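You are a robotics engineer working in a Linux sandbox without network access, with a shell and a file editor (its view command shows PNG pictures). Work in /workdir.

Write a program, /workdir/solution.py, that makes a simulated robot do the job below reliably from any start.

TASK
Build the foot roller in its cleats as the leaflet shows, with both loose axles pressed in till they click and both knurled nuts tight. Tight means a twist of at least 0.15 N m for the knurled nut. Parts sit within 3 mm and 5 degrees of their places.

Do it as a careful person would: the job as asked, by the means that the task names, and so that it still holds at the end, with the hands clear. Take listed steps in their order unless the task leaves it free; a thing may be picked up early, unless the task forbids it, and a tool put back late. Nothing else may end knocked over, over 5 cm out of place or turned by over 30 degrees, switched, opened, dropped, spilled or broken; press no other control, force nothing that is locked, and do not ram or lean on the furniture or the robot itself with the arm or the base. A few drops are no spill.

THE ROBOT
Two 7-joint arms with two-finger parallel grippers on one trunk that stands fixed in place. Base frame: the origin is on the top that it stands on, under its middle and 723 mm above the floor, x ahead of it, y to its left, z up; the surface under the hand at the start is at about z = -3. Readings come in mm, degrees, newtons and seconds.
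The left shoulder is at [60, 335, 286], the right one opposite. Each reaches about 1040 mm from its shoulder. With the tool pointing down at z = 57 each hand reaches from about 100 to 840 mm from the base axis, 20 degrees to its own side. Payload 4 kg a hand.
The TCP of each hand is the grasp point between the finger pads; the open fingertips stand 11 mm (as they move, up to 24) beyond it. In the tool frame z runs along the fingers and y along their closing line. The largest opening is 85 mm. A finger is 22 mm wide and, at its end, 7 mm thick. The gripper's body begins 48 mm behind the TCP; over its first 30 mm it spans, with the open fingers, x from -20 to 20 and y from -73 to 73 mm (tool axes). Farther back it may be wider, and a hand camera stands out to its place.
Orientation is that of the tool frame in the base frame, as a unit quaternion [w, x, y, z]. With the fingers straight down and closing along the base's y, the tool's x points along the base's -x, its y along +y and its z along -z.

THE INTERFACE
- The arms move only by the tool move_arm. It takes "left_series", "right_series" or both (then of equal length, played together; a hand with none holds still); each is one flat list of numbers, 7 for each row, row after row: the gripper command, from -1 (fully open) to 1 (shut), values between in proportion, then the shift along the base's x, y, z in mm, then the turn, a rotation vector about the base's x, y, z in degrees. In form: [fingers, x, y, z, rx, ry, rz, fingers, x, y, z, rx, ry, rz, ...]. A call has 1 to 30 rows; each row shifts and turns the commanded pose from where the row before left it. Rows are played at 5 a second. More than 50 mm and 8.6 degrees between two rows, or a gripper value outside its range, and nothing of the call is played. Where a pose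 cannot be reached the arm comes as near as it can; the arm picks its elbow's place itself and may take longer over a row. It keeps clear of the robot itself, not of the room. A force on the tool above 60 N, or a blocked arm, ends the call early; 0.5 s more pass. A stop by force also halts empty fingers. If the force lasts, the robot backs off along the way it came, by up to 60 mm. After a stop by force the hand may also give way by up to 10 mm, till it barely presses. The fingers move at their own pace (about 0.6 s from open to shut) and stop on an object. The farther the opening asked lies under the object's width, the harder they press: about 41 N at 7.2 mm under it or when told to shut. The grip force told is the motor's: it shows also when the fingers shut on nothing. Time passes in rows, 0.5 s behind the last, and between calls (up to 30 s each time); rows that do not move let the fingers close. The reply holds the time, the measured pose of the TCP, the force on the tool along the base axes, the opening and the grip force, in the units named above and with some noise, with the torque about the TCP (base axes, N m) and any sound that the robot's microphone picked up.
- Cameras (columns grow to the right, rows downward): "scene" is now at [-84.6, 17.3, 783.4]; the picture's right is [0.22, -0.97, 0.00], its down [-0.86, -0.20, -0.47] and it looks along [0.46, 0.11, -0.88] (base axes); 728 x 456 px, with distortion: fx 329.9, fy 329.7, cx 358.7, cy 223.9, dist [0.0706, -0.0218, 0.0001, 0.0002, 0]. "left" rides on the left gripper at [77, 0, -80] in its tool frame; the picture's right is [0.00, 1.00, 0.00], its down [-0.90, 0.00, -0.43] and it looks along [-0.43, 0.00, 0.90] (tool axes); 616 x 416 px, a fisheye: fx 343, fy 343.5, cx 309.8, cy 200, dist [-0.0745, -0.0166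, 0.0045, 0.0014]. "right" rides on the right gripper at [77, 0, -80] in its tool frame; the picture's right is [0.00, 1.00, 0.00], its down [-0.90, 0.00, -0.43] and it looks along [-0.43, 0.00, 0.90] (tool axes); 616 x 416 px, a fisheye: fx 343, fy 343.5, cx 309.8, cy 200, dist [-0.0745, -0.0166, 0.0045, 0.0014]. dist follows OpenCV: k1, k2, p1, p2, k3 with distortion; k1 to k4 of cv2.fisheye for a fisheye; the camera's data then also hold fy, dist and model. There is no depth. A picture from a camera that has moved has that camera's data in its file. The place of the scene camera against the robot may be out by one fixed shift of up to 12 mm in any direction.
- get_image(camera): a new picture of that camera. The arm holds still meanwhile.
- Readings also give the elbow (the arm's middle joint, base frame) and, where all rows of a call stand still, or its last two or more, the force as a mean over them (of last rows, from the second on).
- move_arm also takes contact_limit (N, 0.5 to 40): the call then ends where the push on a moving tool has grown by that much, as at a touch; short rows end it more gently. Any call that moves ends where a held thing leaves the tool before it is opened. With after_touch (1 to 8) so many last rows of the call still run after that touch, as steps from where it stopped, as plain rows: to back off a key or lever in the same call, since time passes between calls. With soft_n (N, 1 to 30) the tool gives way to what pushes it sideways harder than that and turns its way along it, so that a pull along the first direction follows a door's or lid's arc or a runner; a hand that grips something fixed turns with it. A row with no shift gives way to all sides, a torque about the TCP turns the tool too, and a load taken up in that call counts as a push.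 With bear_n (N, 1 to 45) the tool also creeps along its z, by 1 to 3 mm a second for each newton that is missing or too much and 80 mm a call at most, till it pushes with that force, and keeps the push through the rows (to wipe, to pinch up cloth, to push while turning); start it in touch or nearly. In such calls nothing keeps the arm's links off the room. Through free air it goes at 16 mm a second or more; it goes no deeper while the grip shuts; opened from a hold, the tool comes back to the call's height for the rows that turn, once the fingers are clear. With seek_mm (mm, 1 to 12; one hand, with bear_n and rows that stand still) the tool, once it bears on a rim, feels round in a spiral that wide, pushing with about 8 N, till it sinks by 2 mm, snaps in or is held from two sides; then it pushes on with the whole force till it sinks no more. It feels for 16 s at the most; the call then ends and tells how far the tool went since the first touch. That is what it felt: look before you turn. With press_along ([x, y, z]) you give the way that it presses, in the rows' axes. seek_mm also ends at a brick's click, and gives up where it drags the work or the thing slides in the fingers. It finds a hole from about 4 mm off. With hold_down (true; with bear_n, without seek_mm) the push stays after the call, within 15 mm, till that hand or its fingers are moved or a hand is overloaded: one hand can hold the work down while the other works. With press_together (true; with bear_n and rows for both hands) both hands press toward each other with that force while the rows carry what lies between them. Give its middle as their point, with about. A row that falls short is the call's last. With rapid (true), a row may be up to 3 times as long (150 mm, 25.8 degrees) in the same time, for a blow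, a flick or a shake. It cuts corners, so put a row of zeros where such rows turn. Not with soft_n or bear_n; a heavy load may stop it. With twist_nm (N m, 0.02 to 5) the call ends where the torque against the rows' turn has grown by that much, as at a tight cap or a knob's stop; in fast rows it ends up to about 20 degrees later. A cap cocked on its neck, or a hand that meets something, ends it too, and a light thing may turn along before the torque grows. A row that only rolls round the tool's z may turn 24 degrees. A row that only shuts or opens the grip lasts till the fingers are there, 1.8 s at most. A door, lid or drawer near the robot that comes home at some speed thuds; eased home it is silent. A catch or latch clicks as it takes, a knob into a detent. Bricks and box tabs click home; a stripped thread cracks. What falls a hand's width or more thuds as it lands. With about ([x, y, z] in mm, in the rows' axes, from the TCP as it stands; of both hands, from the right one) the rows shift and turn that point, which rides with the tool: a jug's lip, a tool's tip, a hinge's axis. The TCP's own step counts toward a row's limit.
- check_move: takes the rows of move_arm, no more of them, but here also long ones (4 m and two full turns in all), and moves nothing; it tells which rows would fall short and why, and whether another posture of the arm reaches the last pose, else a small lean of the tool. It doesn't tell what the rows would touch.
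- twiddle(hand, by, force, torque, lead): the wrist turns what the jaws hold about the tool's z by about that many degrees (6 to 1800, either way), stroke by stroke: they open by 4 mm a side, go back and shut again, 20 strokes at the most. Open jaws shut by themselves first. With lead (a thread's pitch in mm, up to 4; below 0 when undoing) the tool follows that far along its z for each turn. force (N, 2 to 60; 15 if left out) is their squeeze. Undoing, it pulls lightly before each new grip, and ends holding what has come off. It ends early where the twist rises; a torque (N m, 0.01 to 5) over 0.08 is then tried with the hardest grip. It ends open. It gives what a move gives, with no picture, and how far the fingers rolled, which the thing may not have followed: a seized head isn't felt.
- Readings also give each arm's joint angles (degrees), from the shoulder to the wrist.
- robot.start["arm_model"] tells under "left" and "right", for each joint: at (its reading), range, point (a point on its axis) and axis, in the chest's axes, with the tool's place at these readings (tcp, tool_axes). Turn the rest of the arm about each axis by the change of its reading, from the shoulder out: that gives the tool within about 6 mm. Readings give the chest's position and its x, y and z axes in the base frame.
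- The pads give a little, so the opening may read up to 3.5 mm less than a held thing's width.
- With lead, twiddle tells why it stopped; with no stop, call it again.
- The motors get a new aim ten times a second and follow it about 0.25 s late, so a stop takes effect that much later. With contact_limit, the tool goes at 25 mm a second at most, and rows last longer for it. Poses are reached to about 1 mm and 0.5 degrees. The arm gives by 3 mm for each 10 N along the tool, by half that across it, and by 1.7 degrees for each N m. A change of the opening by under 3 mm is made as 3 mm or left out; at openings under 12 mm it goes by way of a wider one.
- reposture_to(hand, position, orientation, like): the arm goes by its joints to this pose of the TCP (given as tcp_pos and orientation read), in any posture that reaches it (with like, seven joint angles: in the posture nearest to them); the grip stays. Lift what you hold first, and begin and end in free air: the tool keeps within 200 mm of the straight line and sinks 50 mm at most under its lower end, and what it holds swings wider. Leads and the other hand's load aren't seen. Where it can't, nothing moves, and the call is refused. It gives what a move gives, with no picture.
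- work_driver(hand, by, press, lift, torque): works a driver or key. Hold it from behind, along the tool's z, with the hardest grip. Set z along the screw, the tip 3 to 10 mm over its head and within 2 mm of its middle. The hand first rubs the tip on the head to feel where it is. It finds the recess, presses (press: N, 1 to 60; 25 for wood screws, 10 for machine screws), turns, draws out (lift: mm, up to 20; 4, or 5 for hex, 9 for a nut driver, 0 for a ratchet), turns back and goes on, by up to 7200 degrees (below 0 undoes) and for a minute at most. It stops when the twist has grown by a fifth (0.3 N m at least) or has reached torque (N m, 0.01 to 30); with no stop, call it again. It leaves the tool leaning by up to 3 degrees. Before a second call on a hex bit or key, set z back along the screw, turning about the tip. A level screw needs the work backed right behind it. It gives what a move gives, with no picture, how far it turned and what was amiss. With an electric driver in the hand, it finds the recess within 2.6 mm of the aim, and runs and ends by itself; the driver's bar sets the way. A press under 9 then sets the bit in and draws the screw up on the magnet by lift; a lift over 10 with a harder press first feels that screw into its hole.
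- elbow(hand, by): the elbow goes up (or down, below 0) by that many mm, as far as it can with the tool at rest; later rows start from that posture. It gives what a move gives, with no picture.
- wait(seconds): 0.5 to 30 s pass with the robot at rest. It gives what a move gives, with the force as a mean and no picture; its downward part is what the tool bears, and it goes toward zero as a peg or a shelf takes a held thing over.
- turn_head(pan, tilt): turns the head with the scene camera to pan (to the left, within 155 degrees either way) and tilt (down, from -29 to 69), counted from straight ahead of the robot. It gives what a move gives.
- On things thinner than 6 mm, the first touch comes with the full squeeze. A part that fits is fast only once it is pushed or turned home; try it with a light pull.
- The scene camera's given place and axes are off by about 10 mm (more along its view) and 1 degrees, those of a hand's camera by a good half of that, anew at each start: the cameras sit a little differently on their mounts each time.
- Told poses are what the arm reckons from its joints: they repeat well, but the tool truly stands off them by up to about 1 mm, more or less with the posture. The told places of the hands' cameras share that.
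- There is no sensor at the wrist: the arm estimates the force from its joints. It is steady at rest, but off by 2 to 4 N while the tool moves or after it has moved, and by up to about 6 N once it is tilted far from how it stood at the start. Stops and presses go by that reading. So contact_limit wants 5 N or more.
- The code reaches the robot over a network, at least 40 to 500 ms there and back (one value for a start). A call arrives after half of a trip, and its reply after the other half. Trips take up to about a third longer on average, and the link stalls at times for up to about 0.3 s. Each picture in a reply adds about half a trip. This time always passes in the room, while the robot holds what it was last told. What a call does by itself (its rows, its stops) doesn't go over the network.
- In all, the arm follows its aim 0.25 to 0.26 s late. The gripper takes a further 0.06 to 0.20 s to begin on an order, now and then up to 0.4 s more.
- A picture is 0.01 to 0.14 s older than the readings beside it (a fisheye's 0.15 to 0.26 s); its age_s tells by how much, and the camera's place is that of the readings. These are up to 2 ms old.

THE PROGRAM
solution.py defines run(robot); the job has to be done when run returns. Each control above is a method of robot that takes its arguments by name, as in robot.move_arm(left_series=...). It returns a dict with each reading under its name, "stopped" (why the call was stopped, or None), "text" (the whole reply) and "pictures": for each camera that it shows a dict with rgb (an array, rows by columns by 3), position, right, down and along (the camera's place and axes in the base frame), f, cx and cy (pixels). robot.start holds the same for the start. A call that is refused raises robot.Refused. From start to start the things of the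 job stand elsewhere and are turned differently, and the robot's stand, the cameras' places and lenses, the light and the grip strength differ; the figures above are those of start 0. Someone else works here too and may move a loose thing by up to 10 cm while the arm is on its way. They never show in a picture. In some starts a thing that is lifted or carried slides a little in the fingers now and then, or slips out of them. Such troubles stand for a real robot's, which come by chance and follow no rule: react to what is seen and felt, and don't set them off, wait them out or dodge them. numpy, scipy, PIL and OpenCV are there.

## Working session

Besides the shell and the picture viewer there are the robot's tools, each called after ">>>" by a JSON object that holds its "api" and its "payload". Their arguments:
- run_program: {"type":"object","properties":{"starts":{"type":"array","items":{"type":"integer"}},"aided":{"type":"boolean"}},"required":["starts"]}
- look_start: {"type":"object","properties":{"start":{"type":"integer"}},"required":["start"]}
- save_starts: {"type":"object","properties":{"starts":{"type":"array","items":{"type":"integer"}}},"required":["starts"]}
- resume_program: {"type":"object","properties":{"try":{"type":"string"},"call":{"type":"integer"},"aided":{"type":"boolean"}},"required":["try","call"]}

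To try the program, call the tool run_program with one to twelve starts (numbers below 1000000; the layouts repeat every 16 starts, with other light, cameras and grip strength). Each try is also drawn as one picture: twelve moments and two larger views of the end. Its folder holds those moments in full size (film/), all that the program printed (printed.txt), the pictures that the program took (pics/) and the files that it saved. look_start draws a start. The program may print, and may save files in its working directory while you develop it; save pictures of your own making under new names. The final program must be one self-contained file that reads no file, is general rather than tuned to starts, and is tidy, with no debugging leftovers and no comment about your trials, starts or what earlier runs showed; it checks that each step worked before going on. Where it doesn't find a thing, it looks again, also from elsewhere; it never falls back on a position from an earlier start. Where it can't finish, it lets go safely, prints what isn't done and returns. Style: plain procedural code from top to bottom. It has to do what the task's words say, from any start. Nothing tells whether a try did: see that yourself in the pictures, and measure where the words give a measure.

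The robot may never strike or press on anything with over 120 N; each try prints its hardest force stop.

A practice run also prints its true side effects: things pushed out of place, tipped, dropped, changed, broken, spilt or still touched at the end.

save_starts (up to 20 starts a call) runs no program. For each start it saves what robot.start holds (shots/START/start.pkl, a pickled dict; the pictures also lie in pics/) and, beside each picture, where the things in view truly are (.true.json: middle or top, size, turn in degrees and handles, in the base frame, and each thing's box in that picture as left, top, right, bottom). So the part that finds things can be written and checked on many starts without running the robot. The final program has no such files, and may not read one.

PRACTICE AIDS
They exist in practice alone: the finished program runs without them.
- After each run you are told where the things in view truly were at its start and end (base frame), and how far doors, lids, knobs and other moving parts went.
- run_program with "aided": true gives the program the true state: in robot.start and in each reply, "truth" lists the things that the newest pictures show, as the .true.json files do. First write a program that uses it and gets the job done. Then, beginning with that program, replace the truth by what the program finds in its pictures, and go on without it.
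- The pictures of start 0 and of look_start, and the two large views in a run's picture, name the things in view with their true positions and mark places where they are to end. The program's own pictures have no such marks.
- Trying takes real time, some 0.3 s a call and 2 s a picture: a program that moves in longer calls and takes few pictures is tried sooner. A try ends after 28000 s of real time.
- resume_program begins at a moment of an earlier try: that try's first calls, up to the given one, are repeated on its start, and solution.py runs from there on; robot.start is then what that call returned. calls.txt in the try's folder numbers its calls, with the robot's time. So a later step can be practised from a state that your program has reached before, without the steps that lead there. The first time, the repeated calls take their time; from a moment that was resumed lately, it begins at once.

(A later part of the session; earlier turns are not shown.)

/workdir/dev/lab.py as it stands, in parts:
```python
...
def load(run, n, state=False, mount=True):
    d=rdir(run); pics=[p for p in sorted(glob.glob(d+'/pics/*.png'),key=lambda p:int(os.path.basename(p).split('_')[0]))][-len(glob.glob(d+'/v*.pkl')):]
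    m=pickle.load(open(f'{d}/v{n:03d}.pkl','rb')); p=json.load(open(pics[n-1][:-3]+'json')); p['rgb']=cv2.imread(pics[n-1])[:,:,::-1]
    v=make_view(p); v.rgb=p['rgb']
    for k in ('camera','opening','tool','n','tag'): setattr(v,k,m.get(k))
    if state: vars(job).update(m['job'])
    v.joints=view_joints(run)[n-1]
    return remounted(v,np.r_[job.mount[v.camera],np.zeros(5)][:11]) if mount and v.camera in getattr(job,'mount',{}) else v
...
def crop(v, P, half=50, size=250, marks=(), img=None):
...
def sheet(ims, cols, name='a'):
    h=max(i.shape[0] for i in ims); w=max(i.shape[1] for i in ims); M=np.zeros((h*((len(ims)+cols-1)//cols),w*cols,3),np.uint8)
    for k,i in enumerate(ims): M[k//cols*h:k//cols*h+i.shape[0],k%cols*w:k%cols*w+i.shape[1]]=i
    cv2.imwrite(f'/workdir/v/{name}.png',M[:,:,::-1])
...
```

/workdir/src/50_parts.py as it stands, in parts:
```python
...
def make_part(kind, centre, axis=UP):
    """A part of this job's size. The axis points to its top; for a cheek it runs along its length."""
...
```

```bash
cd /workdir; cat src/70_build.py
```

```text
# ------------------------------------------------------------------ fitting a part

def in_place(step):
    """The step's part, in its place."""
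    height = step.level + (SIZES[step.kind][-1] + SIZES["cheek"][2]) / 2
    part = make_part(step.kind, from_frame(job.base, np.array([step.place, 0, height]) * job.scale))
    part.axes = job.base.axes
    return part


def seat(hand, step, offset):
    """The tool's pose when the step's part, held at this offset, is in its place as this arm has it.

    The fingers close across the row of axles. For a nut the wrist is wound back, and the
    pose's "stroke" tells how far it has room to roll from there.
    """
    top = job.top[hand]
    middle = from_frame(top, np.array([step.place, 0, step.level + SIZES[step.kind][-1] / 2]) * job.scale)
    yaws = [heading(top.axes[:, 0]) + 180]
    if step.kind == "nut":
        tried = heading(middle - shoulder(hand)) + 180 + np.linspace(STROKE, -STROKE, 25) / 2
        free = [reaches(hand, Record(centre=middle + offset[2] * UP, axes=tool_axes(yaw))) for yaw in tried]
        yaws = tried[largest_patch(np.array(free))] if any(free) else yaws
    axes = tool_axes(yaws[0])
    return Record(centre=middle - axes @ offset, axes=axes, stroke=yaws[0] - yaws[-1])


def lead_in(step):
    """How far above its place the step's part is when it first can meet the work."""
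    return (HOLE_DEPTH if step.kind == "axle" else STUD_HEIGHT - step.level) * job.scale


def above(step, home):
    """The pose from which the step's part is lowered onto the work."""
    return shifted(home, (lead_in(step) + 16) * UP)


def lift_off(hand, step, home):
    """Draws the held part straight up off the work, and holds it above the pose home."""
    go(hand, at_height(job.aim[hand], above(step, home).centre[2]))
    go(hand, above(step, home))


def hands_for(step):
    """The hands that can fit the step's part."""
    hands = []
    for hand in SIDE:
        home = seat(hand, step, top_offset(make_part(step.kind, job.base.centre)))
        poses = [shifted(home, up * UP) for up in (max(lead_in(step) - 90, 0), lead_in(step) + 30)]
        if all(reaches(hand, pose) for pose in poses) and (step.kind != "nut" or home.stroke > 130):
            hands.append(hand)
    return hands


def press_axle(hand, step, home):
    """Pushes the axle slowly into its hole till it clicks. If it does not, the hand feels for the hole.

    The push aims well under the seat, since the arm gives and the axle may slide up to the palm.
    """
    job.heard = ""
    for reach in (0, 5, 10):
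        lower(hand, shifted(home, 2 * UP), 3)
        full(hand, home)  # DEV
        if reach:
            seek(hand, reach)
            full(hand, home)  # DEV
        move(hand, at_height(job.aim[hand], home.centre[2] - 46), 2, contact_limit=40)
        full(hand, home)  # DEV
        if "snap" in job.heard or "click" in job.heard:
            return
        lift_off(hand, step, home)
    raise Trouble("the axle did not click in")


def slide_on(hand, step, home):
    """Slides a roller or the cheek down the axles, to its place or till the palm is near their ends.

    A part that lands on an axle's end has shifted in the fingers, and is offered again a little aside.
    """
    end = (STUD_HEIGHT if step.kind == "grooved" else AXLE_HEIGHT) * job.scale
    lowest = max(job.top[hand].centre[2] + end - PALM + 5, home.centre[2] - 5)
    threaded = home.centre[2] + end - step.level * job.scale - 6
    for aside in ((0, 0), (3, 0), (-3, 0), (0, 3), (0, -3), (6, 0), (-6, 0), (9, 0), (-9, 0)):
        goal = shifted(home, home.axes[:, :2] @ aside)
        if any(aside):
            lift_off(hand, step, goal)
        lower(hand, at_height(goal, lowest))
        full(hand, home)  # DEV
        if tool(hand).centre[2] < threaded:
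            return
    raise Trouble(f"the {step.kind} does not go down")


def roll(hand, angle, sink=0.0, **options):
    """Rolls the hand clockwise while it sinks by so much. Returns how far it got."""
    start, count = job.aim[hand], int(abs(angle) / 24.01) + 1
    way = np.array([0, 0, -sink, 0, 0, -angle])
    if play(hand, [way / count] * count, **options):
        job.aim[hand] = tool(hand)
        rolled = heading(start.axes[:, 0]) - heading(tool(hand).axes[:, 0])
        return angle / 2 + wrap(rolled - angle / 2)
    job.aim[hand] = turned(shifted(start, way[:3]), -angle)
    return angle


def twist(hand):
    return job.now[hand + "_torque"][2]


def tighten(hand, opening):
    """Twists the nut on by small steps with the hardest grip, then opens. Returns the twist that it bore.

    The steps also make good what the hand has undone as it swung back from a stop.
    """
    set_fingers(hand, 0)
    twists = [twist(hand)]
    while len(twists) < 28 and twists[-1] - min(twists) < 3 * TIGHT:
        roll(hand, 1)
        twists.append(twist(hand))
    set_fingers(hand, opening)
    say("      twists", np.round(100 * np.array(twists)).astype(int), "idle", twist(hand), "borne", max(twists) - twist(hand))  # DEV
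    return max(twists) - twist(hand)


def start_nut(hand, step, home):
    """Lowers the nut onto its stud's thread, and moves home to there. Returns how far it has yet to go.

    A nut that lands on the stud's end is offered again a little aside. For that it is only
    eased off, never lifted, since the work might come with it.
    """
    middle, height = home.centre, lower(hand, home, 2, slack=lead_in(step) + 5)
    full(hand, home)  # DEV
    for aside in (*2 * ring(UP, 6), *4 * ring(UP, 12), 0):
        if height < lead_in(step) + 0.3:
            break
        move(hand, shifted(home, (height + 1.5) * UP), 3)
        home.centre = middle + aside
        move(hand, shifted(home, (height + 1.5) * UP), 3)
        height = min(lower(hand, home, 2), height)
        full(hand, home)  # DEV
    job.held[hand] = None
    return min(height, lead_in(step))


def screw_nut(hand, step, home):
    """Runs the nut down its stud, stroke by stroke with a grip of about 40 N, and tightens it.

    A nut that binds within its first turns is cocked: that stroke is undone. It runs stiffly
    before it is home, so at first twice the twist is asked for.
    """
    height = start_nut(hand, step, home)
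    knurls, squeeze = width(hand), np.clip(290 / job.now[hand + "_finger_force"], 3.5, 9)
    lead = home.stroke / 360 * THREAD_PITCH
    advance, enough = 0.0, 2 * TIGHT
    for stroke in range(int(20 / lead)):
        angle = roll(hand, home.stroke, lead + (0.3 if stroke else 1.3), twist_nm=0.55)
        say("   stroke", angle, advance, "real", round(time.time() - _DEV.t)); full(hand, home)  # DEV
        binds = angle != home.stroke
        if binds and advance < 2:
            roll(hand, -angle)
            continue
        advance += angle / 360 * THREAD_PITCH
        if binds or advance > height + 0.7:
            if tighten(hand, knurls + 11) > enough:
                return
            enough = max(enough - 0.06, TIGHT)
        else:
            set_fingers(hand, knurls + 11)
        roll(hand, -angle)
        move(hand, shifted(home, max(height - advance, 0) * UP))
        if set_fingers(hand, knurls - squeeze) < knurls - 2.5 and job.now[hand + "_finger_force"] < 4:
            raise Trouble("the nut has fallen off its stud")
    set_fingers(hand, knurls + 11)
    job.faults.append("a nut is not tight")


def tick_off(step):
    job.fixed.append(in_place(step))
    job.steps.remove(step)


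def bring(step):
    """Brings the step's part to above its place. Returns the hand, and its pose when the part is home."""
    hand = fetch(step.kind, hands_for(step))
    home = seat(hand, step, job.held[hand].centre)
    travel(hand, above(step, home))
    return hand, home


def grip_on_stud(step):
    """Grips a nut that has fallen onto its stud. Returns the hand, and its pose when the nut is home."""
    hand, nut, step.on_stud = hands_for(step)[0], in_place(step), False
    home, breadth = seat(hand, step, top_offset(nut)), 2 * nut.half[0]
    over = shifted(home, 60 * UP)
    travel(hand, over)
    set_fingers(hand, breadth + 14)
    if feel(hand, shifted(home, 7 * UP), 45, 2.5) > 2.5 or abs(set_fingers(hand, 0) - breadth) > 4.5:
        let_go(hand, over.centre[2])
        raise Trouble("the fingers did not get the nut")
    job.held[hand] = in_hand(home, nut)
    return hand, home


def do_step(step):
    hand, home = grip_on_stud(step) if step.on_stud else bring(step)
    checkpoint("over")  # DEV
    fit = {"axle": press_axle, "nut": screw_nut}.get(step.kind, slide_on)
    if step.kind == "nut" and _DEV.conf.get("no_screw"): fit = lambda *a: (lower(hand, home, 2), full(hand, home))  # DEV
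    fit = mischief(fit)  # DEV
    clear = job.top[hand].centre[2] + STUD_HEIGHT + 55
    try:
        fit(hand, step, home)
    except Trouble:
        if holds(hand):
            lift_off(hand, step, home)
        else:
            let_go(hand, clear)
        raise
    tick_off(step)
    let_go(hand, clear)


# ------------------------------------------------------------------ after a mishap

def put_back(hand):
    """Sets what the hand holds down where it came from or, if there is no way there, on a free spot."""
    if not holds(hand):
        job.held[hand] = None
        return
    source = job.held[hand].source
    lie = 90 if tilt_of(source.part) > 45 else 0
    for release in chain([source], islice(landings(source, free_spots(source.part, lie), lie), 0, 60, 5)):
        if holds(hand) and gets_to(hand, release.over):
            return set_down(release)
    raise Trouble(f"the {source.part.kind} could not be put back")


def is_there(part):
    """Whether a look from the side, with nothing else in line, shows this part on the work."""
    poses = []
    for far, pitch in ((220, 25), (220, 10), (290, 25), (290, 10)):
        for yaw in job.mat.yaw + np.array([90, -90, 70, -70, 110, -110]):
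            sight = about_z(yaw) @ about_y(27)[:, 0]
            if clear_of(job.parts + job.sockets, part.centre + np.outer(range(-far, 400, 10), sight), 15).all():
                poses.append(camera_pose(part.centre - far * sight, yaw, pitch))
    for hand in sorted(SIDE, key=job.parked.get):
        _DEV.tag = "side " + part.kind  # DEV
        view = look_from(hand, poses)
        if view is not None:
            probes = part.centre + 6 * UP + np.outer([-0.65, 0.65], part.half[-2] * view.axes[:, 0])
            say("   side", part.kind, sample(view.warmth, project(view, probes)), project(view, probes).ravel())  # DEV
            return (sample(view.warmth, project(view, probes)) > 0.2).all()
    return False


def look_on_work(kind):
    """Whether a missing part has fallen into its place.

    A roller or the cheek is then done with, an axle is taken from there again, and a nut is turned there.
    """
    step = next((step for step in job.steps[:2] if step.kind == kind and is_there(in_place(step))), None)
    if step is None:
        return False
    if kind == "axle":
        job.parts.append(make_part(kind, in_place(step).centre + 2 * UP))
    elif kind == "nut":
        step.on_stud = True
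    else:
        tick_off(step)
    return True


def recover(attempt):
    """After a mishap: puts back what is still held, and looks for all loose parts again."""
    for hand in SIDE:
        put_back(hand)
    views, kind = survey((0, 50, -50)[attempt % 3]), job.steps[0].kind
    if count_of(kind, job.parts) < count_of(kind, job.steps) and not look_on_work(kind) and kind != "cheek":
        look_on_things(views, kind)


def leaflet_steps():
    """What goes where, in the leaflet's order; levels count from the base cheek's top."""
    inner, outer = ROW[[2, 1]], ROW[[3, 0]]
    stack = 4 * SIZES["fluted"][1]
    plan = [("axle", place, -HOLE_DEPTH) for place in inner]
    plan += [("fluted", place, layer * stack / 4) for layer in range(4) for place in inner]
    plan += [("grooved", place, layer * stack / 3) for layer in range(3) for place in outer]
    plan += [("cheek", 0, stack)] + [("nut", place, stack + SIZES["cheek"][2]) for place in outer]
    return [Record(kind=kind, place=place, level=level, on_stud=False) for kind, place, level in plan]


def build():
    """Works through the steps. After a mishap it looks round again and takes the step anew."""
    while job.steps:
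        checkpoint("step")  # DEV
        job.failed = []
        for attempt in range(ATTEMPTS):
            try:
                if attempt:
                    recover(attempt - 1)
                do_step(job.steps[0])
                break
            except (Trouble, job.robot.Refused) as trouble:
                print(f"Mishap: {trouble}")
                say("TROUBLE", trouble)  # DEV
                checkpoint("trouble")  # DEV
                if attempt == ATTEMPTS - 1 or not job.steps:
                    return


def withdraw():
    """Puts back what is still held, and takes both hands away from the work."""
    for hand in sorted(SIDE, key=job.parked.get):
        for action in (put_back, park):
            try:
                action(hand)
            except (Trouble, job.robot.Refused) as trouble:
                print(f"Mishap: {trouble}")


def run(robot):
    vars(job).clear()
    robot = Counted(robot)  # DEV
    job.robot, job.now = robot, robot.start
    job.aim = {hand: tool(hand) for hand in SIDE}
    job.opening = dict.fromkeys(SIDE, FULL_OPENING)
    job.held, job.parked = dict.fromkeys(SIDE), dict.fromkeys(SIDE, False)
    job.mount, job.top, job.parts, job.sockets, job.faults = {}, {}, [], [], []
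    job.steps, job.heard, job.red_limit = leaflet_steps(), "", 0.04
    if resumed(): return build(), withdraw(), say("DONE", len(job.steps), "left")  # DEV
    try:
        learn_workplace()
    except (Trouble, robot.Refused) as trouble:
        print(f"Nothing is built: {trouble}")
        return
    build()
    withdraw()
    say("DONE", len(job.steps), "left, real", round(time.time() - _DEV.t))  # DEV
    if job.steps:
        job.faults.append("still to be fitted: " + ", ".join(step.kind for step in job.steps))
    print("Not done: " + "; ".join(job.faults) if job.faults else "The foot roller is built.")
```

```bash
cd /workdir; cat dev/lab.py; cat dev/y_drops.py; cat dev/rec.sh; ls runs | tail -12
```

```text
# offline access to the program's functions and to recorded tries
import glob, json, pickle, sys, os, time
for f in sorted(glob.glob('/workdir/src/*.py')): exec(compile(open(f).read(), f, 'exec'))
np.set_printoptions(precision=2, suppress=True, linewidth=200)
_DEV=Record(n=0)
def say(*a): print(*[round(float(x), 2) if isinstance(x, (float, np.floating)) else x for x in a])
def rdir(run): return glob.glob(f'/workdir/runs/{run}')[0]
def metas(run): return [pickle.load(open(f,'rb')) for f in sorted(glob.glob(rdir(run)+'/v*.pkl'))]
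import functools
@functools.lru_cache(None)
def view_joints(run):
    J=[];last={}
    for l in open(rdir(run)+'/trace.txt'):
        m=re.search(r"\} (left|right) \[.*\] [\d.]+ (\[[^\]]*\]) ",l)
        if 'get_image' in l:
            c=re.search(r"'camera': '(\w+)'",l).group(1); J.append(last.get(c))
        elif m: last[m.group(1)]=np.array(eval(m.group(2)))
    return J
def load(run, n, state=False, mount=True):
    d=rdir(run); pics=[p for p in sorted(glob.glob(d+'/pics/*.png'),key=lambda p:int(os.path.basename(p).split('_')[0]))][-len(glob.glob(d+'/v*.pkl')):]
    m=pickle.load(open(f'{d}/v{n:03d}.pkl','rb')); p=json.load(open(pics[n-1][:-3]+'json')); p['rgb']=cv2.imread(pics[n-1])[:,:,::-1]
    v=make_view(p); v.rgb=p['rgb']
    for k in ('camera','opening','tool','n','tag'): setattr(v,k,m.get(k))
    if state: vars(job).update(m['job'])
    v.joints=view_joints(run)[n-1]
    return remounted(v,np.r_[job.mount[v.camera],np.zeros(5)][:11]) if mount and v.camera in getattr(job,'mount',{}) else v
def tagged(run, tag, cam=None, **k): return [load(run,m['n'],**k) for m in metas(run) if m['tag']==tag and cam in (None,m['camera'])]
def truth(start):
    seen={}
    if not os.path.exists(f'/workdir/shots/{start}'): start%=16
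    for c in ('scene','left','right'):
        for t in json.load(open(f'/workdir/shots/{start}/pics/000_{c}.true.json'))['things']: seen[(t['name'],tuple(t['centre']))]=t
    return list(seen.values())
def crop(v, P, half=50, size=250, marks=(), img=None):
    c=project(v,P) if len(P)==3 else np.array(P,float); k=size/(2*half)
    M=np.array([[k,0,size/2-k*c[0]],[0,k,size/2-k*c[1]]]); im=cv2.warpAffine(np.ascontiguousarray(v.rgb if img is None else img),M,(size,size),flags=cv2.INTER_CUBIC)
    for pts,col in marks:
        pts=np.asarray(pts)
        if not pts.size: continue
        pts=project(v,pts) if pts.shape[-1]==3 else pts
        for q in pts.reshape(-1,2): cv2.circle(im,tuple(int(round(x*8)) for x in M@[*q,1]),7,col,-1,cv2.LINE_AA,3)
    cv2.putText(im,str(getattr(v,'n','')),(2,12),0,0.45,(255,255,0),1)
    return im
def sheet(ims, cols, name='a'):
    h=max(i.shape[0] for i in ims); w=max(i.shape[1] for i in ims); M=np.zeros((h*((len(ims)+cols-1)//cols),w*cols,3),np.uint8)
    for k,i in enumerate(ims): M[k//cols*h:k//cols*h+i.shape[0],k%cols*w:k%cols*w+i.shape[1]]=i
    cv2.imwrite(f'/workdir/v/{name}.png',M[:,:,::-1])
def plane(v,o,a,b,ra,rb,res,step=10):
    B,A=np.meshgrid(np.arange(rb[0],rb[1],res),np.arange(ra[0],ra[1],res),indexing='ij')
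    uv=project(v,np.array(o,float)+A[...,None]*np.array(a)+B[...,None]*np.array(b)).astype(np.float32)
    im=cv2.remap(np.ascontiguousarray(v.rgb),uv[...,0],uv[...,1],cv2.INTER_CUBIC); g=im.copy()
    for t in range(-2000,2000,step):
        c=(255,0,0) if t==0 else (0,255,255); x=int(round((t-ra[0])/res)); y=int(round((t-rb[0])/res))
        cv2.line(g,(x,0),(x,5000),c,1); cv2.line(g,(0,y),(5000,y),c,1)
    return cv2.addWeighted(im,0.65,g,0.35,0)
def side(v,o,ra,rb,res,step=10): return plane(v,o,unit(np.cross(UP,v.centre-np.array(o))),-UP,ra,rb,res,step)
RUNS=[os.path.basename(d) for d in sorted(glob.glob('/workdir/runs/018*')+glob.glob('/workdir/runs/020*'),key=lambda d:int(d.split('start')[1]))]
def first_state(run,k=0):
    f=sorted(glob.glob(rdir(run)+'/c*.pkl'),key=lambda f:int(f.split('/c')[-1][:-4]))[k]
    vars(job).clear(); vars(job).update(pickle.load(open(f,'rb'))); job.failed=[]
    job.now={h+'_joint angles':[12-SIDE[h]*job.mat.yaw,-3,0,55,0,70,0] for h in SIDE}
    for p in job.parts:
        if getattr(p,'opens',None) is not None and p.kind=='nut' and p.opens@p.axes[:,2]>0: flip(p)
def upgrade():
    for s in job.fixed+job.sockets+[job.leaflet]:
        if not hasattr(s,'kind'): s.kind=None
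    if job.fixed[2].kind!='cheek':
        job.fixed[:1]=[box(job.base.centre-job.base.half[2]*UP,job.mat.axes,size/2) for size in CLEATS*job.scale]+[job.base]
    for p in job.parts+job.fixed:
        if not hasattr(p,'identity'): p.identity=object()
        if not hasattr(p,'doubtful'): p.doubtful=False
    if not hasattr(job,'red_limit'): job.red_limit=0.04
_fs=first_state
def first_state(run,k=0): _fs(run,k); upgrade()
def surveys(run):
    "yields (tag, views, truth) with job set"
    M=metas(run); first_state(run); tags=[]
    for m in M:
        if m['tag'].startswith('survey') and m['tag'] not in tags: tags.append(m['tag'])
    bad=[int(x) for x in re.findall(r' v(\d+)\] TROUBLE (?:the nut does not take|the fluted does not go)',open(rdir(run)+'/log.txt').read())]
    for t in tags:
        last=[m for m in M if m['tag']==t][-1]
        if bad and last['n']>bad[0]: return
        if t!='survey': vars(job).update(last['job']); upgrade()
        T={}
        for m in M:
            if m['tag']==t:
                for x in m['truth'] or []: T[tuple(np.round(np.array(x['centre'])/4))]=x
        yield t,(lambda t=t:[load(run,m['n']) for m in M if m['tag']==t]),list(T.values())
import re


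# drop experiment
def let_fall(hand, kind, rng):
    held = job.held[hand]; src = held.source.part.centre; cheek = [p for p in job.parts if p.kind == "cheek"]
    for _ in range(30):
        u = rng.uniform(); v = rng.uniform(0, 120) * about_z(rng.uniform(0, 360))[:, 0]
        if kind in OFF_MIDDLE and u < 0.6: at, how = src + rng.uniform() * (job.base.centre - src) + rng.normal(0, 35, 3), "way"
        elif kind in OFF_MIDDLE or u < 0.5 or not cheek: at, how, v = from_frame(job.base, [rng.uniform(-100, 100), rng.uniform(-45, 45), 0]), "frame", v / 2
        elif u < 0.8: at, how, v = from_frame(cheek[0], [rng.uniform(-100, 100), rng.uniform(-25, 25), 0]), "cheek", v / 3
        else: at, how, v = from_frame(job.mat, [job.mat.half[0] - 5, rng.uniform(-200, 200), 0]), "leaf", 80 * job.mat.axes[:, 0]
        z = job.mat.centre[2] + held.half[-1] + (175 if how == "frame" else rng.uniform(60, 130))
        axes = tool_axes(job.mat.yaw + 180, rng.uniform(-12, 12)); pose = Record(centre=np.array([*at[:2], z]) - axes @ held.centre, axes=axes)
        a, b = shifted(pose, -0.55 * v), shifted(pose, 0.25 * v)
        if reaches(hand, a) and hand_room(hand, a, obstacles()) > 15 and line_is_clear(hand, a, b, 15) and gets_to(hand, a):
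            if not holds(hand): break
            say("   MISCHIEF", kind, how, to_frame(job.base, at)[:2], z, v)
            job.opening[hand] = width(hand) + 16; g = 1 - 2 * job.opening[hand] / FULL_OPENING
            note(job.robot.move_arm(**{hand + "_series": [float(x) for k in (1, 1, g, g) for x in (k, *v / 5, 0, 0, 0)]}))
            job.aim[hand] = tool(hand); job.held[hand] = None; set_fingers(hand, job.opening[hand]); break
    raise Trouble("let fall for a test")


def bring(step):
    hand = fetch(step.kind, hands_for(step))
    if step.drops:
        step.drops -= 1; _DEV.tries = 0; let_fall(hand, step.kind, _DEV.rng)
    if step.dummy:
        say("   GOT", step.kind); step.dummy = 2; raise Trouble("dummy")
    home = seat(hand, step, job.held[hand].centre)
    travel(hand, above(step, home))
    return hand, home


def build():
    _DEV.rng = np.random.default_rng(int(job.base.centre.sum() * 1000) % 2**31)
    steps = list(job.steps)
    for n, drops, dummy in _CONF["plan"]:
        step = steps[n]; step.drops = drops if drops >= 1 else int(_DEV.rng.uniform() < drops); step.dummy = dummy; job.failed = []; _DEV.tries = 0; first = True
        if not any(s is step for s in job.steps): continue
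        job.steps.sort(key=lambda s: s is not step); checkpoint("step")
        while _DEV.tries < 3 and any(s is step for s in job.steps):
            try:
                if not first: _DEV.tries += 1; recover(_DEV.tries - 1)
                first = False
                if any(s is step for s in job.steps): do_step(step)
            except (Trouble, job.robot.Refused) as trouble:
                say("TROUBLE", trouble); checkpoint("trouble")
                if step.dummy == 2:
                    hand = [h for h in SIDE if holds(h)][0]; source = job.held[hand].source
                    set_down(next(landings(source, free_spots(source.part, 0), 0))); break
        else:
            if any(s is step for s in job.steps):
                say("LOST", step.kind); print("LOST", step.kind); return
#!/bin/bash
grep -a "MISCH\|TROUBLE\|seen ${2:-axle}\|cloud\|stray\|push\|shift\|near\|LOST\|GOT\|STEP\|blind\|touch.*ZZZ" runs/$1/log.txt | awk '/stray/{if(p++)next} !/stray/{p=0} 1' | grep -v "let fall\|tilt 0.0 " | sed 's/  */ /g' | cut -c1-${3:-170}
044_start91
044_start92
044_start93
044_start94
047_start50
047_start51
047_start52
047_start53
047_start54
047_start55
047_start56
047_start57
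```

```bash
cd /workdir; cat dev/devtools.py; grep -h -E "seen axle|near axle|shift axle|TROUBLE|DROP" runs/047_start57/printed.txt | cut -c1-230 | head -60
```

```text
import pickle, time, os, json  # DEV
_DEV = Record(n=0, calls=0, t=time.time(), conf={}, done=0)  # DEV
class Counted:  # DEV
    def __init__(self, robot): self._r = robot  # DEV
    def __getattr__(self, name):  # DEV
        f = getattr(self._r, name)  # DEV
        if name in ("start", "Refused"): return f  # DEV
        def call(**k):  # DEV
            r = f(**k); _DEV.calls += 1; _DEV.truth = r.get("truth")  # DEV
            h = k.get("hand") or ("left" if "left_series" in k else "right")  # DEV
            print(_DEV.calls, r.get("clock"), "real", round(time.time() - _DEV.t), name, {a: b for a, b in k.items() if not isinstance(b, list)}, h, *[r.get(h + x) for x in ("_tcp_pos", "_wrist_force", "_torque", "_grip_width", "_joint angles")], r.get("stopped"), file=open("trace.txt", "a"))  # DEV
            return r  # DEV
        return call  # DEV
def state(): return {k: x for k, x in vars(job).items() if k not in ("robot", "now", "views")}  # DEV
def log(r):  # DEV
    extra = {k: v for k, v in r.items() if not k.startswith(("left_", "right_", "chest", "head", "stopped in")) and "joints allow" not in k and k not in ("text", "clock", "pictures", "truth") and v}  # DEV
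    if extra: say("      !", {k: v.split("; the commanded")[0].replace("the force on the tool changed by as much as was asked", "touch") if isinstance(v, str) else v for k, v in extra.items()})  # DEV
def keep(v):  # DEV
    _DEV.n += 1; v.n = _DEV.n  # DEV
    pickle.dump({k: x for k, x in vars(v).items() if k in ("centre", "axes", "camera", "opening", "tool", "n")} | {"tag": getattr(_DEV, "tag", ""), "clock": job.now["clock"], "truth": _DEV.truth, "job": state()}, open(f"v{_DEV.n:03d}.pkl", "wb"))  # DEV
def say(*a):  # DEV
    with np.printoptions(precision=2, suppress=True, linewidth=200): print(f"[{job.now['clock']:.0f} c{_DEV.calls} v{_DEV.n}]", *[round(float(x), 2) if isinstance(x, (float, np.floating)) else x for x in a], file=open('log.txt', 'a'))  # DEV
def full(hand, home):  # DEV
    say("   at", tool(hand).centre - home.centre, "F", job.now[hand + "_wrist_force"], "T", job.now[hand + "_torque"], "w", width(hand), "g", job.now[hand + "_finger_force"], "j7", joints_of(hand)[6])  # DEV
    print(_DEV.calls, job.now["text"], file=open("texts.txt", "a"))  # DEV
def checkpoint(name):  # DEV
    pickle.dump(state(), open(f"c{_DEV.calls}.pkl", "wb"))  # DEV
    if name == "step":  # DEV
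        say("STEP", 19 - len(job.steps), job.steps[0].kind, job.steps[0].place, job.steps[0].level, "real", round(time.time() - _DEV.t))  # DEV
        _DEV.done += 1  # DEV
        if _DEV.done >= _DEV.conf.get("steps", 99): del job.steps[1:]  # DEV
def resumed():  # DEV
    _DEV.conf = conf = _CONF; job.failed = []  # DEV
    if "choices" in conf: conf["mischief"] = conf["choices"][int(os.getcwd().split("start")[-1].split("/")[0]) % len(conf["choices"]) if "start" in os.getcwd() else int(job.now["pictures"]["scene"]["rgb"].sum()) % len(conf["choices"])]; say("CHOICE", os.getcwd(), conf["mischief"])  # DEV
    if job.now["clock"] < 1: return False  # DEV
    saved = pickle.load(open("/workdir/runs/" + conf["state"], "rb")); _DEV.calls = conf.get("call") or int(conf["state"].split("/c")[-1][:-4])  # DEV
    vars(job).update(saved.get("job", saved)); note(job.robot.wait(seconds=0.5))  # DEV
    job.mount = {h: np.r_[m, np.zeros(5)][:11] for h, m in job.mount.items()}  # DEV
    for s in job.steps: s.on_stud = getattr(s, "on_stud", False)  # DEV
    if conf.get("exec"): exec(open("/workdir/dev/" + conf["exec"]).read(), globals())  # DEV
    return True  # DEV
def mischief(fit):  # DEV
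    n = str(19 - len(job.steps)); what = _DEV.conf.get("mischief", {}).pop(n, None)  # DEV
    if what is None: return fit  # DEV
    def drop(hand, step, home):  # DEV
        say("   MISCHIEF", what)  # DEV
        goal = shifted(home, home.axes[:, :2] @ what[1:]); goal.stroke = home.stroke; go(hand, above(step, goal))  # DEV
        if what[0] == "aim": return fit(hand, step, goal)  # DEV
        set_fingers(hand, width(hand) + 10); job.held[hand] = None; raise Trouble("let fall for a test")  # DEV
    return drop  # DEV
```

```bash
cd /workdir; dev/rec.sh 047_start57 axle 260 | head -60
```

```text
[180 c87 v24] STEP 0 axle 26.0 -12 real 173
[210 c96 v25] MISCHIEF axle way [ 19.32 -123.93] 166.84 [13.73 72.86 0. ]
[269 c137 v37] seen axle [319.33 38.81 19.62] match 0.91 grow 0.1 hue tilt 82.62 [-0.24 0.96 0.13] [nan nan nan nan nan]
[309 c149 v38] MISCHIEF axle way [-7.16 47.4 ] 132.63 [ 67.6 -93.1 0. ]
[368 c190 v50] seen axle [319.11 39.35 18.95] match 0.91 grow 0.03 hue tilt 82.76 [-0.24 0.96 0.13] [nan nan nan nan nan]
[384 c194 v51] cloud 260 [368.5 137.95 28.45] [21.25 47.27 60. ]
[417 c211 v55] stray [375.42 93.77 26. ] [ 0.11 -0.99 0.01] 290 0.91 -0.18 80
[442 c224 v59] near axle [319.11 39.35 18.95] [-0.24 0.96 0.13] 0.91 -> axle [319.26 37.51 19.56] [-0.24 0.96 0.14] 0.99 [56, 57, 58, 59] [nan nan nan]
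[442 c224 v59] shift axle tilt 89.56 to [324.41 248. 32.37] -29.56
[516 c252 v64] near axle [325.54 251.65 10.33] [0.21 0.98 0. ] 0 -> axle [325.93 251.3 10.33] [ 0.21 0.98 -0.01] 1.0 [61, 62, 63, 64] [-1. -0.75 -0.75]
[516 c252 v64] shift axle tilt 82.2 to [306.31 40.34 29.81] -2.8
[588 c280 v69] near axle [309.03 39.41 10.33] [ 0.98 -0.21 0. ] 0 -> axle [312.8 41.36 11.01] [-0.98 0.21 -0. ] 0.99 [66, 67, 68, 69] [ nan nan nan 0.25]
[588 c280 v69] shift axle tilt 89.87 to [309.24 39.69 31.13] 0.13
[657 c307 v74] near axle [309.98 39.66 10.33] [ 0.98 -0.21 -0. ] 0 -> axle [309.36 37.5 11.12] [-0.98 0.21 -0.01] 0.99 [71, 72, 73, 74] [ nan nan nan 0.75]
[657 c307 v74] shift axle tilt 89.68 to [309.18 39.71 31.13] 0.32
[727 c334 v79] near axle [309.1 39.57 10.33] [ 0.98 -0.21 -0. ] 0 -> axle [309.25 37.82 11.35] [ 0.98 -0.21 0. ] 0.99 [76, 77, 78, 79] [nan nan nan 0.]
[727 c334 v79] shift axle tilt 89.88 to [ 422.38 -245.15 79.75] -44.88
[806 c366 v81] STEP 1 axle -26.0 -12 real 778
[806 c366 v81] shift axle tilt 89.6 to [ 413.77 -239.44 80.62] -45.4
[870 c391 v83] MISCHIEF axle frame [ 74.07 -17.49] 246.63 [ -9.65 -29.53 0. ]
[928 c432 v95] seen axle [483.85 0.15 11.6 ] match 0.95 grow -0.16 hue tilt 89.74 [ 0.98 -0.21 -0. ] [-1.25 -0.75 -1. -0.5 -0.25]
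[966 c448 v99] near axle [483.85 0.15 11.6 ] [ 0.98 -0.21 -0. ] 0.95 -> axle [483.53 0.09 11.01] [-0.98 0.21 0. ] 0.99 [96, 97, 98, 99] [ nan nan 0.25]
[966 c448 v99] shift axle tilt 89.97 to [ 393.86 -245.22 76.93] -59.97
[1109 c494 v101] TROUBLE the axle did not click in
[1247 c553 v114] TROUBLE the axle is not where it was
[1421 c626 v127] TROUBLE the axle did not click in
[1421 c626 v127] LOST axle
```

```bash
cd /workdir; for r in 50 51 52 53 54 55 56; do echo == $r; dev/rec.sh 047_start$r axle 330 | grep -a "seen axle\|near axle\|shift axle\|click" | sed 's/grow.*tilt/tilt/' | cut -c1-230; done
```

```text
== 50
[231 c136 v37] seen axle [339.48 -77.94 12.24] match 0.98 tilt 89.96 [-0.96 0.28 -0. ] [-0.5 -1. -0.5 -1. nan]
[317 c189 v50] seen axle [339.78 -77.9 12.09] match 0.98 tilt 89.88 [-0.96 0.28 -0. ] [-0.25 -1.25 -0.75 -1. nan]
[370 c217 v58] near axle [339.78 -77.9 12.09] [-0.96 0.28 -0. ] 0.98 -> axle [339.16 -78.31 11.63] [-0.96 0.28 -0. ] 0.99 [55, 56, 57, 58] [nan nan nan -1.]
[370 c217 v58] shift axle tilt 89.93 to [ 407.28 -199.46 80.42] -55.07
[505 c285 v72] seen axle [522.2 88.33 -3. ] match 0.88 tilt 89.02 [ 0.16 0.99 -0.02] [-0.5 -0.5 -0.75 -0.75 -0.5 ]
[530 c298 v76] near axle [522.2 88.33 -3. ] [ 0.16 0.99 -0.02] 0.88 -> axle [522.11 88.42 -1.95] [ 0.16 0.99 -0.01] 0.99 [73, 74, 75, 76] [-1.25 -0.5 -1. ]
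[595 c337 v88] seen axle [521.8 88.51 -3.22] match 0.78 tilt 88.94 [ 0.16 0.99 -0.02] [-0.75 -1.25 -1.25 -0.75 -0.75]
[625 c352 v92] near axle [521.8 88.51 -3.22] [ 0.16 0.99 -0.02] 0.78 -> axle [522.15 88.58 -1.88] [ 0.16 0.99 -0.01] 0.97 [89, 90, 91, 92] [-1. -0.75 -1. ]
[695 c391 v104] seen axle [522.44 88.45 -2.07] match 0.84 tilt 89.29 [ 0.16 0.99 -0.01] [-0.5 -0.5 -0.75 -0.5 -0.5 ]
[727 c406 v108] near axle [522.44 88.45 -2.07] [ 0.16 0.99 -0.01] 0.84 -> axle [522.22 88.63 -1.72] [ 0.16 0.99 -0.01] 0.96 [105, 106, 107, 108] [-1. -0.5 0. ]
== 51
[213 c133 v37] seen axle [290.72 303.79 9.64] match 0.98 tilt 89.81 [ 0.99 0.15 -0. ] [-0.25 0. -0.75 -0.25 -0.5 ]
[292 c185 v50] seen axle [290.67 303.77 9.77] match 0.98 tilt 89.82 [ 0.99 0.15 -0. ] [ 0. -0.5 -0.25 -0.5 -0.75]
[367 c221 v60] near axle [290.67 303.77 9.77] [ 0.99 0.15 -0. ] 0.98 -> axle [290.89 303.79 9.66] [ 0.99 0.15 -0. ] 0.98 [57, 58, 59, 60] [-0.25 -0.75 0. ]
[367 c221 v60] shift axle tilt 89.44 to [327.7 189.18 30. ] -0.56
[418 c250 v65] near axle [328.41 188.9 9.2 ] [ 0.83 -0.55 -0. ] 0 -> axle [328.42 188.87 9.46] [ 0.83 -0.56 -0. ] 0.99 [62, 63, 64, 65] [-0.25 nan -0.25]
[418 c250 v65] shift axle tilt 89.87 to [ 414.25 -222.35 75.82] -50.13
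[485 c280 v67] shift axle tilt 89.92 to [ 434.89 -224.42 77.65] -45.08
[731 c427 v103] shift axle tilt 39.57 to [336.79 -50.04 29.49] -45.43
[846 c491 v121] shift axle tilt 48.65 to [349.15 187.57 30.53] -6.35
== 52
[210 c137 v37] seen axle [419.38 -27.54 10.88] match 0.97 tilt 89.68 [ 0.93 -0.37 -0.01] [1.25 1. 0.75 0. 0.25]
[285 c188 v50] seen axle [419.5 -27.6 11.22] match 0.97 tilt 89.61 [ 0.93 -0.37 -0.01] [ 1. 0.75 1. -0.5 0.75]
[409 c235 v60] near axle [419.5 -27.6 11.22] [ 0.93 -0.37 -0.01] 0.97 -> axle [418.45 -27.37 9.49] [ 0.93 -0.37 -0. ] 0.99 [57, 58, 59, 60] [ nan nan nan -0.25]
[409 c235 v60] shift axle tilt 89.97 to [391.86 9.95 30.14] -0.03
[452 c264 v65] near axle [391.34 9.86 9.34] [ 0.99 -0.15 -0. ] 0 -> axle [392.31 9.12 9.94] [ 0.99 -0.14 -0. ] 0.99 [62, 63, 64, 65] [ nan nan nan -0.75]
[452 c264 v65] shift axle tilt 89.85 to [ 396.16 -115.82 69.38] -65.15
[520 c293 v67] shift axle tilt 90.0 to [300.98 38.29 30.14] 0.0
[574 c320 v72] near axle [277.69 56.74 9.34] [-0.79 0.62 0. ] 0 -> axle [278.2 57.51 9.78] [-0.78 0.62 -0. ] 1.0 [69, 70, 71, 72] [ nan nan nan -0.5]
[574 c320 v72] shift axle tilt 90.0 to [ 396.16 -115.82 69.44] -65.0
[682 c388 v86] seen axle [386.48 76.4 11.49] match 0.98 tilt 89.91 [-1. 0.04 0. ] [1.25 nan 1. nan 0.5 ]
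[709 c402 v90] near axle [386.48 76.4 11.49] [-1. 0.04 0. ] 0.98 -> axle [385.99 76.02 10.11] [-1. 0.04 0. ] 1.0 [87, 88, 89, 90] [ nan nan -0.75]
[709 c402 v90] shift axle tilt 89.9 to [446.27 2.06 30.14] -0.1
[743 c427 v95] near axle [392.31 9.48 9.34] [-0.99 0.15 0. ] 0 -> axle [391.71 9.89 9.9 ] [-0.99 0.15 0. ] 0.99 [92, 93, 94, 95] [nan nan nan -1.]
[743 c427 v95] shift axle tilt 89.97 to [ 407.32 -116.32 76.96] 44.97
== 53
[210 c132 v37] seen axle [314.13 93.55 23.53] match 0.72 tilt 81.7 [-0.07 0.99 0.14] [nan nan nan nan nan]
[285 c183 v50] seen axle [258.92 80.26 17.93] match 0.99 tilt 89.75 [ 0.08 -1. -0. ] [0. 0.5 0.5 0.75 nan]
[352 c216 v59] near axle [258.92 80.26 17.93] [ 0.08 -1. -0. ] 0.99 -> axle [258.51 79.87 17.76] [ 0.08 -1. -0. ] 0.99 [56, 57, 58, 59] [-0.5 -0.75 -0.5 -0.25]
[352 c216 v59] shift axle tilt 81.38 to [438.27 22.19 38.01] -3.62
[391 c240 v64] near axle [438.5 21.19 17.25] [ 0.54 -0.84 -0. ] 0 -> axle [438.46 21.3 17.35] [ 0.54 -0.84 -0. ] 0.98 [61, 62, 63, 64] [-0.5 -0.5 -0.5 -0.25]
[391 c240 v64] shift axle tilt 89.88 to [ 460.75 -142.7 84.06] -45.12
[461 c269 v66] shift axle tilt 89.85 to [ 460.15 -143.09 82.24] -50.15
[556 c334 v80] seen axle [371.7 64.73 17.05] match 0.92 tilt 89.87 [-0.54 0.84 0. ] [-0.25 -0.5 0. -0.5 -1. ]
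[595 c351 v84] near axle [371.7 64.73 17.05] [-0.54 0.84 0. ] 0.92 -> axle [371.09 64.61 17.64] [-0.54 0.84 -0. ] 0.99 [81, 82, 83, 84] [-0.75 -0.5 -0.5 -0.5 ]
[595 c351 v84] shift axle tilt 89.85 to [421.58 47.88 38.06] 0.15
[632 c375 v89] near axle [439.24 21.58 17.25] [-0.55 0.84 0. ] 0 -> axle [439.6 21.37 17.24] [-0.55 0.84 -0. ] 0.99 [86, 87, 88, 89] [-0.75 -0.5 -0.5 -0.75]
[632 c375 v89] shift axle tilt 89.9 to [ 459.68 -122.35 84.07] 45.1
== 54
[384 c230 v60] shift axle tilt 78.06 to [336.37 -67.7 37.72] 6.94
[419 c254 v65] near axle [303.61 -63.46 17.07] [ 0.99 -0.14 -0. ] 0 -> axle [302.9 -60.98 17.95] [-0.99 0.14 0. ] 0.98 [62, 63, 64, 65] [ nan nan nan 0.75]
[419 c254 v65] shift axle tilt 89.99 to [437.83 -65.66 78.72] -59.99
[567 c340 v83] shift axle tilt 89.85 to [391.22 18.65 37.88] 0.15
[619 c368 v88] near axle [441.02 38.64 17.07] [ 0.93 0.37 -0. ] 0 -> axle [439.59 42.4 17.46] [ 0.93 0.37 -0. ] 1.0 [85, 86, 87, 88] [ nan nan -0.25 nan]
[619 c368 v88] shift axle tilt 89.81 to [468.53 -62.4 80.54] -55.19
[730 c433 v102] seen axle [585.64 259.63 3.79] match 0.94 tilt 89.1 [ 0.13 0.99 -0.02] [-1. -1. -1.25 -1.25 -1.25]
[757 c448 v106] near axle [585.64 259.63 3.79] [ 0.13 0.99 -0.02] 0.94 -> axle [585.64 258.82 4.46] [ 0.12 0.99 -0. ] 0.98 [103, 104, 105, 106] [-1. -0.75 -0.75 -0.75]
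[816 c487 v118] seen axle [585.64 259.12 2.51] match 0.93 tilt 89.68 [ 0.12 0.99 -0.01] [-0.75 -1.25 -1. -1.5 nan]
[842 c502 v122] near axle [585.64 259.12 2.51] [ 0.12 0.99 -0.01] 0.93 -> axle [585.58 258.97 4.5 ] [ 0.12 0.99 -0. ] 0.99 [119, 120, 121, 122] [-0.75 0. -0.25 -1. ]
[905 c541 v134] seen axle [585.78 259.4 3.36] match 0.94 tilt 89.16 [ 0.13 0.99 -0.01] [-1.5 -0.75 -1. -1.25 -0.75]
[932 c556 v138] near axle [585.78 259.4 3.36] [ 0.13 0.99 -0.01] 0.94 -> axle [585.75 258.96 4.79] [ 0.12 0.99 -0. ] 0.99 [135, 136, 137, 138] [-1. -0.5 -1. -0.75]
== 55
[241 c132 v37] seen axle [277.56 -90.56 18.34] match 0.96 tilt 89.92 [-0.92 -0.39 -0. ] [0.75 0.75 1.5 1.5 0.75]
[333 c184 v50] seen axle [277.57 -90.51 18.05] match 0.97 tilt 89.93 [-0.92 -0.39 -0. ] [1.25 0.75 1.5 1.25 0.75]
[398 c214 v59] near axle [277.57 -90.51 18.05] [-0.92 -0.39 -0. ] 0.97 -> axle [277.12 -90.63 17.31] [-0.92 -0.39 -0. ] 0.98 [56, 57, 58, 59] [-0.75 nan -0.5 -1. ]
[398 c214 v59] shift axle tilt 89.99 to [ 375.01 -192.94 84.05] -50.01
[479 c247 v61] shift axle tilt 89.61 to [ 331.81 -127.95 36.09] -0.39
[523 c274 v66] near axle [ 364.33 -111.51 16.83] [-0.9 -0.44 0. ] 0 -> axle [ 364.27 -111.48 17.12] [-0.89 -0.45 -0. ] 0.98 [63, 64, 65, 66] [-0.25 -0.75 nan -0.75]
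[523 c274 v66] shift axle tilt 89.81 to [ 375.69 -192.98 85.8 ] 45.19
[694 c362 v85] shift axle tilt 82.05 to [259.8 -72.16 37.6 ] 2.95
[763 c395 v90] near axle [308.69 -48.41 16.83] [0.9 0.45 0. ] 0 -> axle [307.76 -48.85 17.32] [-0.9 -0.44 -0. ] 0.99 [87, 88, 89, 90] [0.75 nan nan 1.25]
[763 c395 v90] shift axle tilt 89.85 to [ 375.7 -192.98 85.81] 45.15
== 56
[212 c133 v37] seen axle [119.39 17.1 -2.52] match 0.99 tilt 89.15 [-0.79 0.62 -0.01] [-1. nan]
[293 c186 v50] seen axle [ 442.7 -250.83 10.84] match 0.92 tilt 89.9 [ 0.69 0.72 -0. ] [nan nan nan nan nan]
[464 c233 v60] near axle [ 442.7 -250.83 10.84] [ 0.69 0.72 -0. ] 0.92 -> axle [ 442.55 -251.03 10.39] [ 0.69 0.72 -0. ] 0.98 [57, 58, 59, 60] [nan nan nan nan]
[464 c233 v60] shift axle tilt 89.61 to [ 331.86 -102.58 30.75] 35.39
[533 c269 v65] near axle [ 326.68 -103.51 9.16] [-0.99 -0.16 -0. ] 0 -> axle [ 326.29 -104.11 10.08] [-0.99 -0.16 -0. ] 1.0 [62, 63, 64, 65] [nan nan nan -1.]
[533 c269 v65] shift axle tilt 89.79 to [ 481.99 -223.04 76.04] 45.21
[612 c303 v67] shift axle tilt 89.71 to [ 394.99 -153.44 29.96] -0.29
[647 c326 v72] near axle [ 395.68 -153.19 9.16] [0.36 0.93 0. ] 0 -> axle [ 395.3 -153. 10.39] [-0.36 -0.93 -0. ] 0.99 [69, 70, 71, 72] [0.5 0.5 1.25 0.5 ]
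[647 c326 v72] shift axle tilt 89.84 to [ 488.93 -205. 46.06] 45.16
[758 c393 v86] seen axle [383.7 -46.4 9.76] match 0.88 tilt 89.86 [ 0.93 0.37 -0. ] [-0.75 -0.25 -0.5 -0.75 -1. ]
[791 c409 v90] near axle [383.7 -46.4 9.76] [ 0.93 0.37 -0. ] 0.88 -> axle [383.79 -46.99 10.38] [0.93 0.37 0.01] 1.0 [87, 88, 89, 90] [nan nan 0. -1.]
[791 c409 v90] shift axle tilt 89.69 to [ 292.93 -108.73 29.98] 0.31
[833 c435 v95] near axle [ 326.64 -103.15 9.16] [0.99 0.15 0. ] 0 -> axle [ 326.66 -103.55 10. ] [ 0.99 0.16 -0. ] 1.0 [92, 93, 94, 95] [ nan nan nan -0.5]
[833 c435 v95] shift axle tilt 89.95 to [ 508.02 -202. 76.1 ] -45.05
```

```bash
cd /workdir; cat > /tmp/a.py <<'E'
exec(open('/workdir/dev/lab.py').read())
run='047_start57'
V=[load(run,n,state=True) for n in (96,97,98,99)]
ax=make_part('axle',np.array([483.53,0.09,11.01]),np.array([0.98,-0.21,0]))
ims=[]
for v in V: ims.append(cv2.resize(v.rgb,(370,250)))
for s in (1,-1):
  for v in V: ims.append(crop(v,ax.centre+s*ax.half[1]*ax.axes[:,2],25,250))
sheet(ims,4)
E
python3 /tmp/a.py
```

```text
(no output)
```

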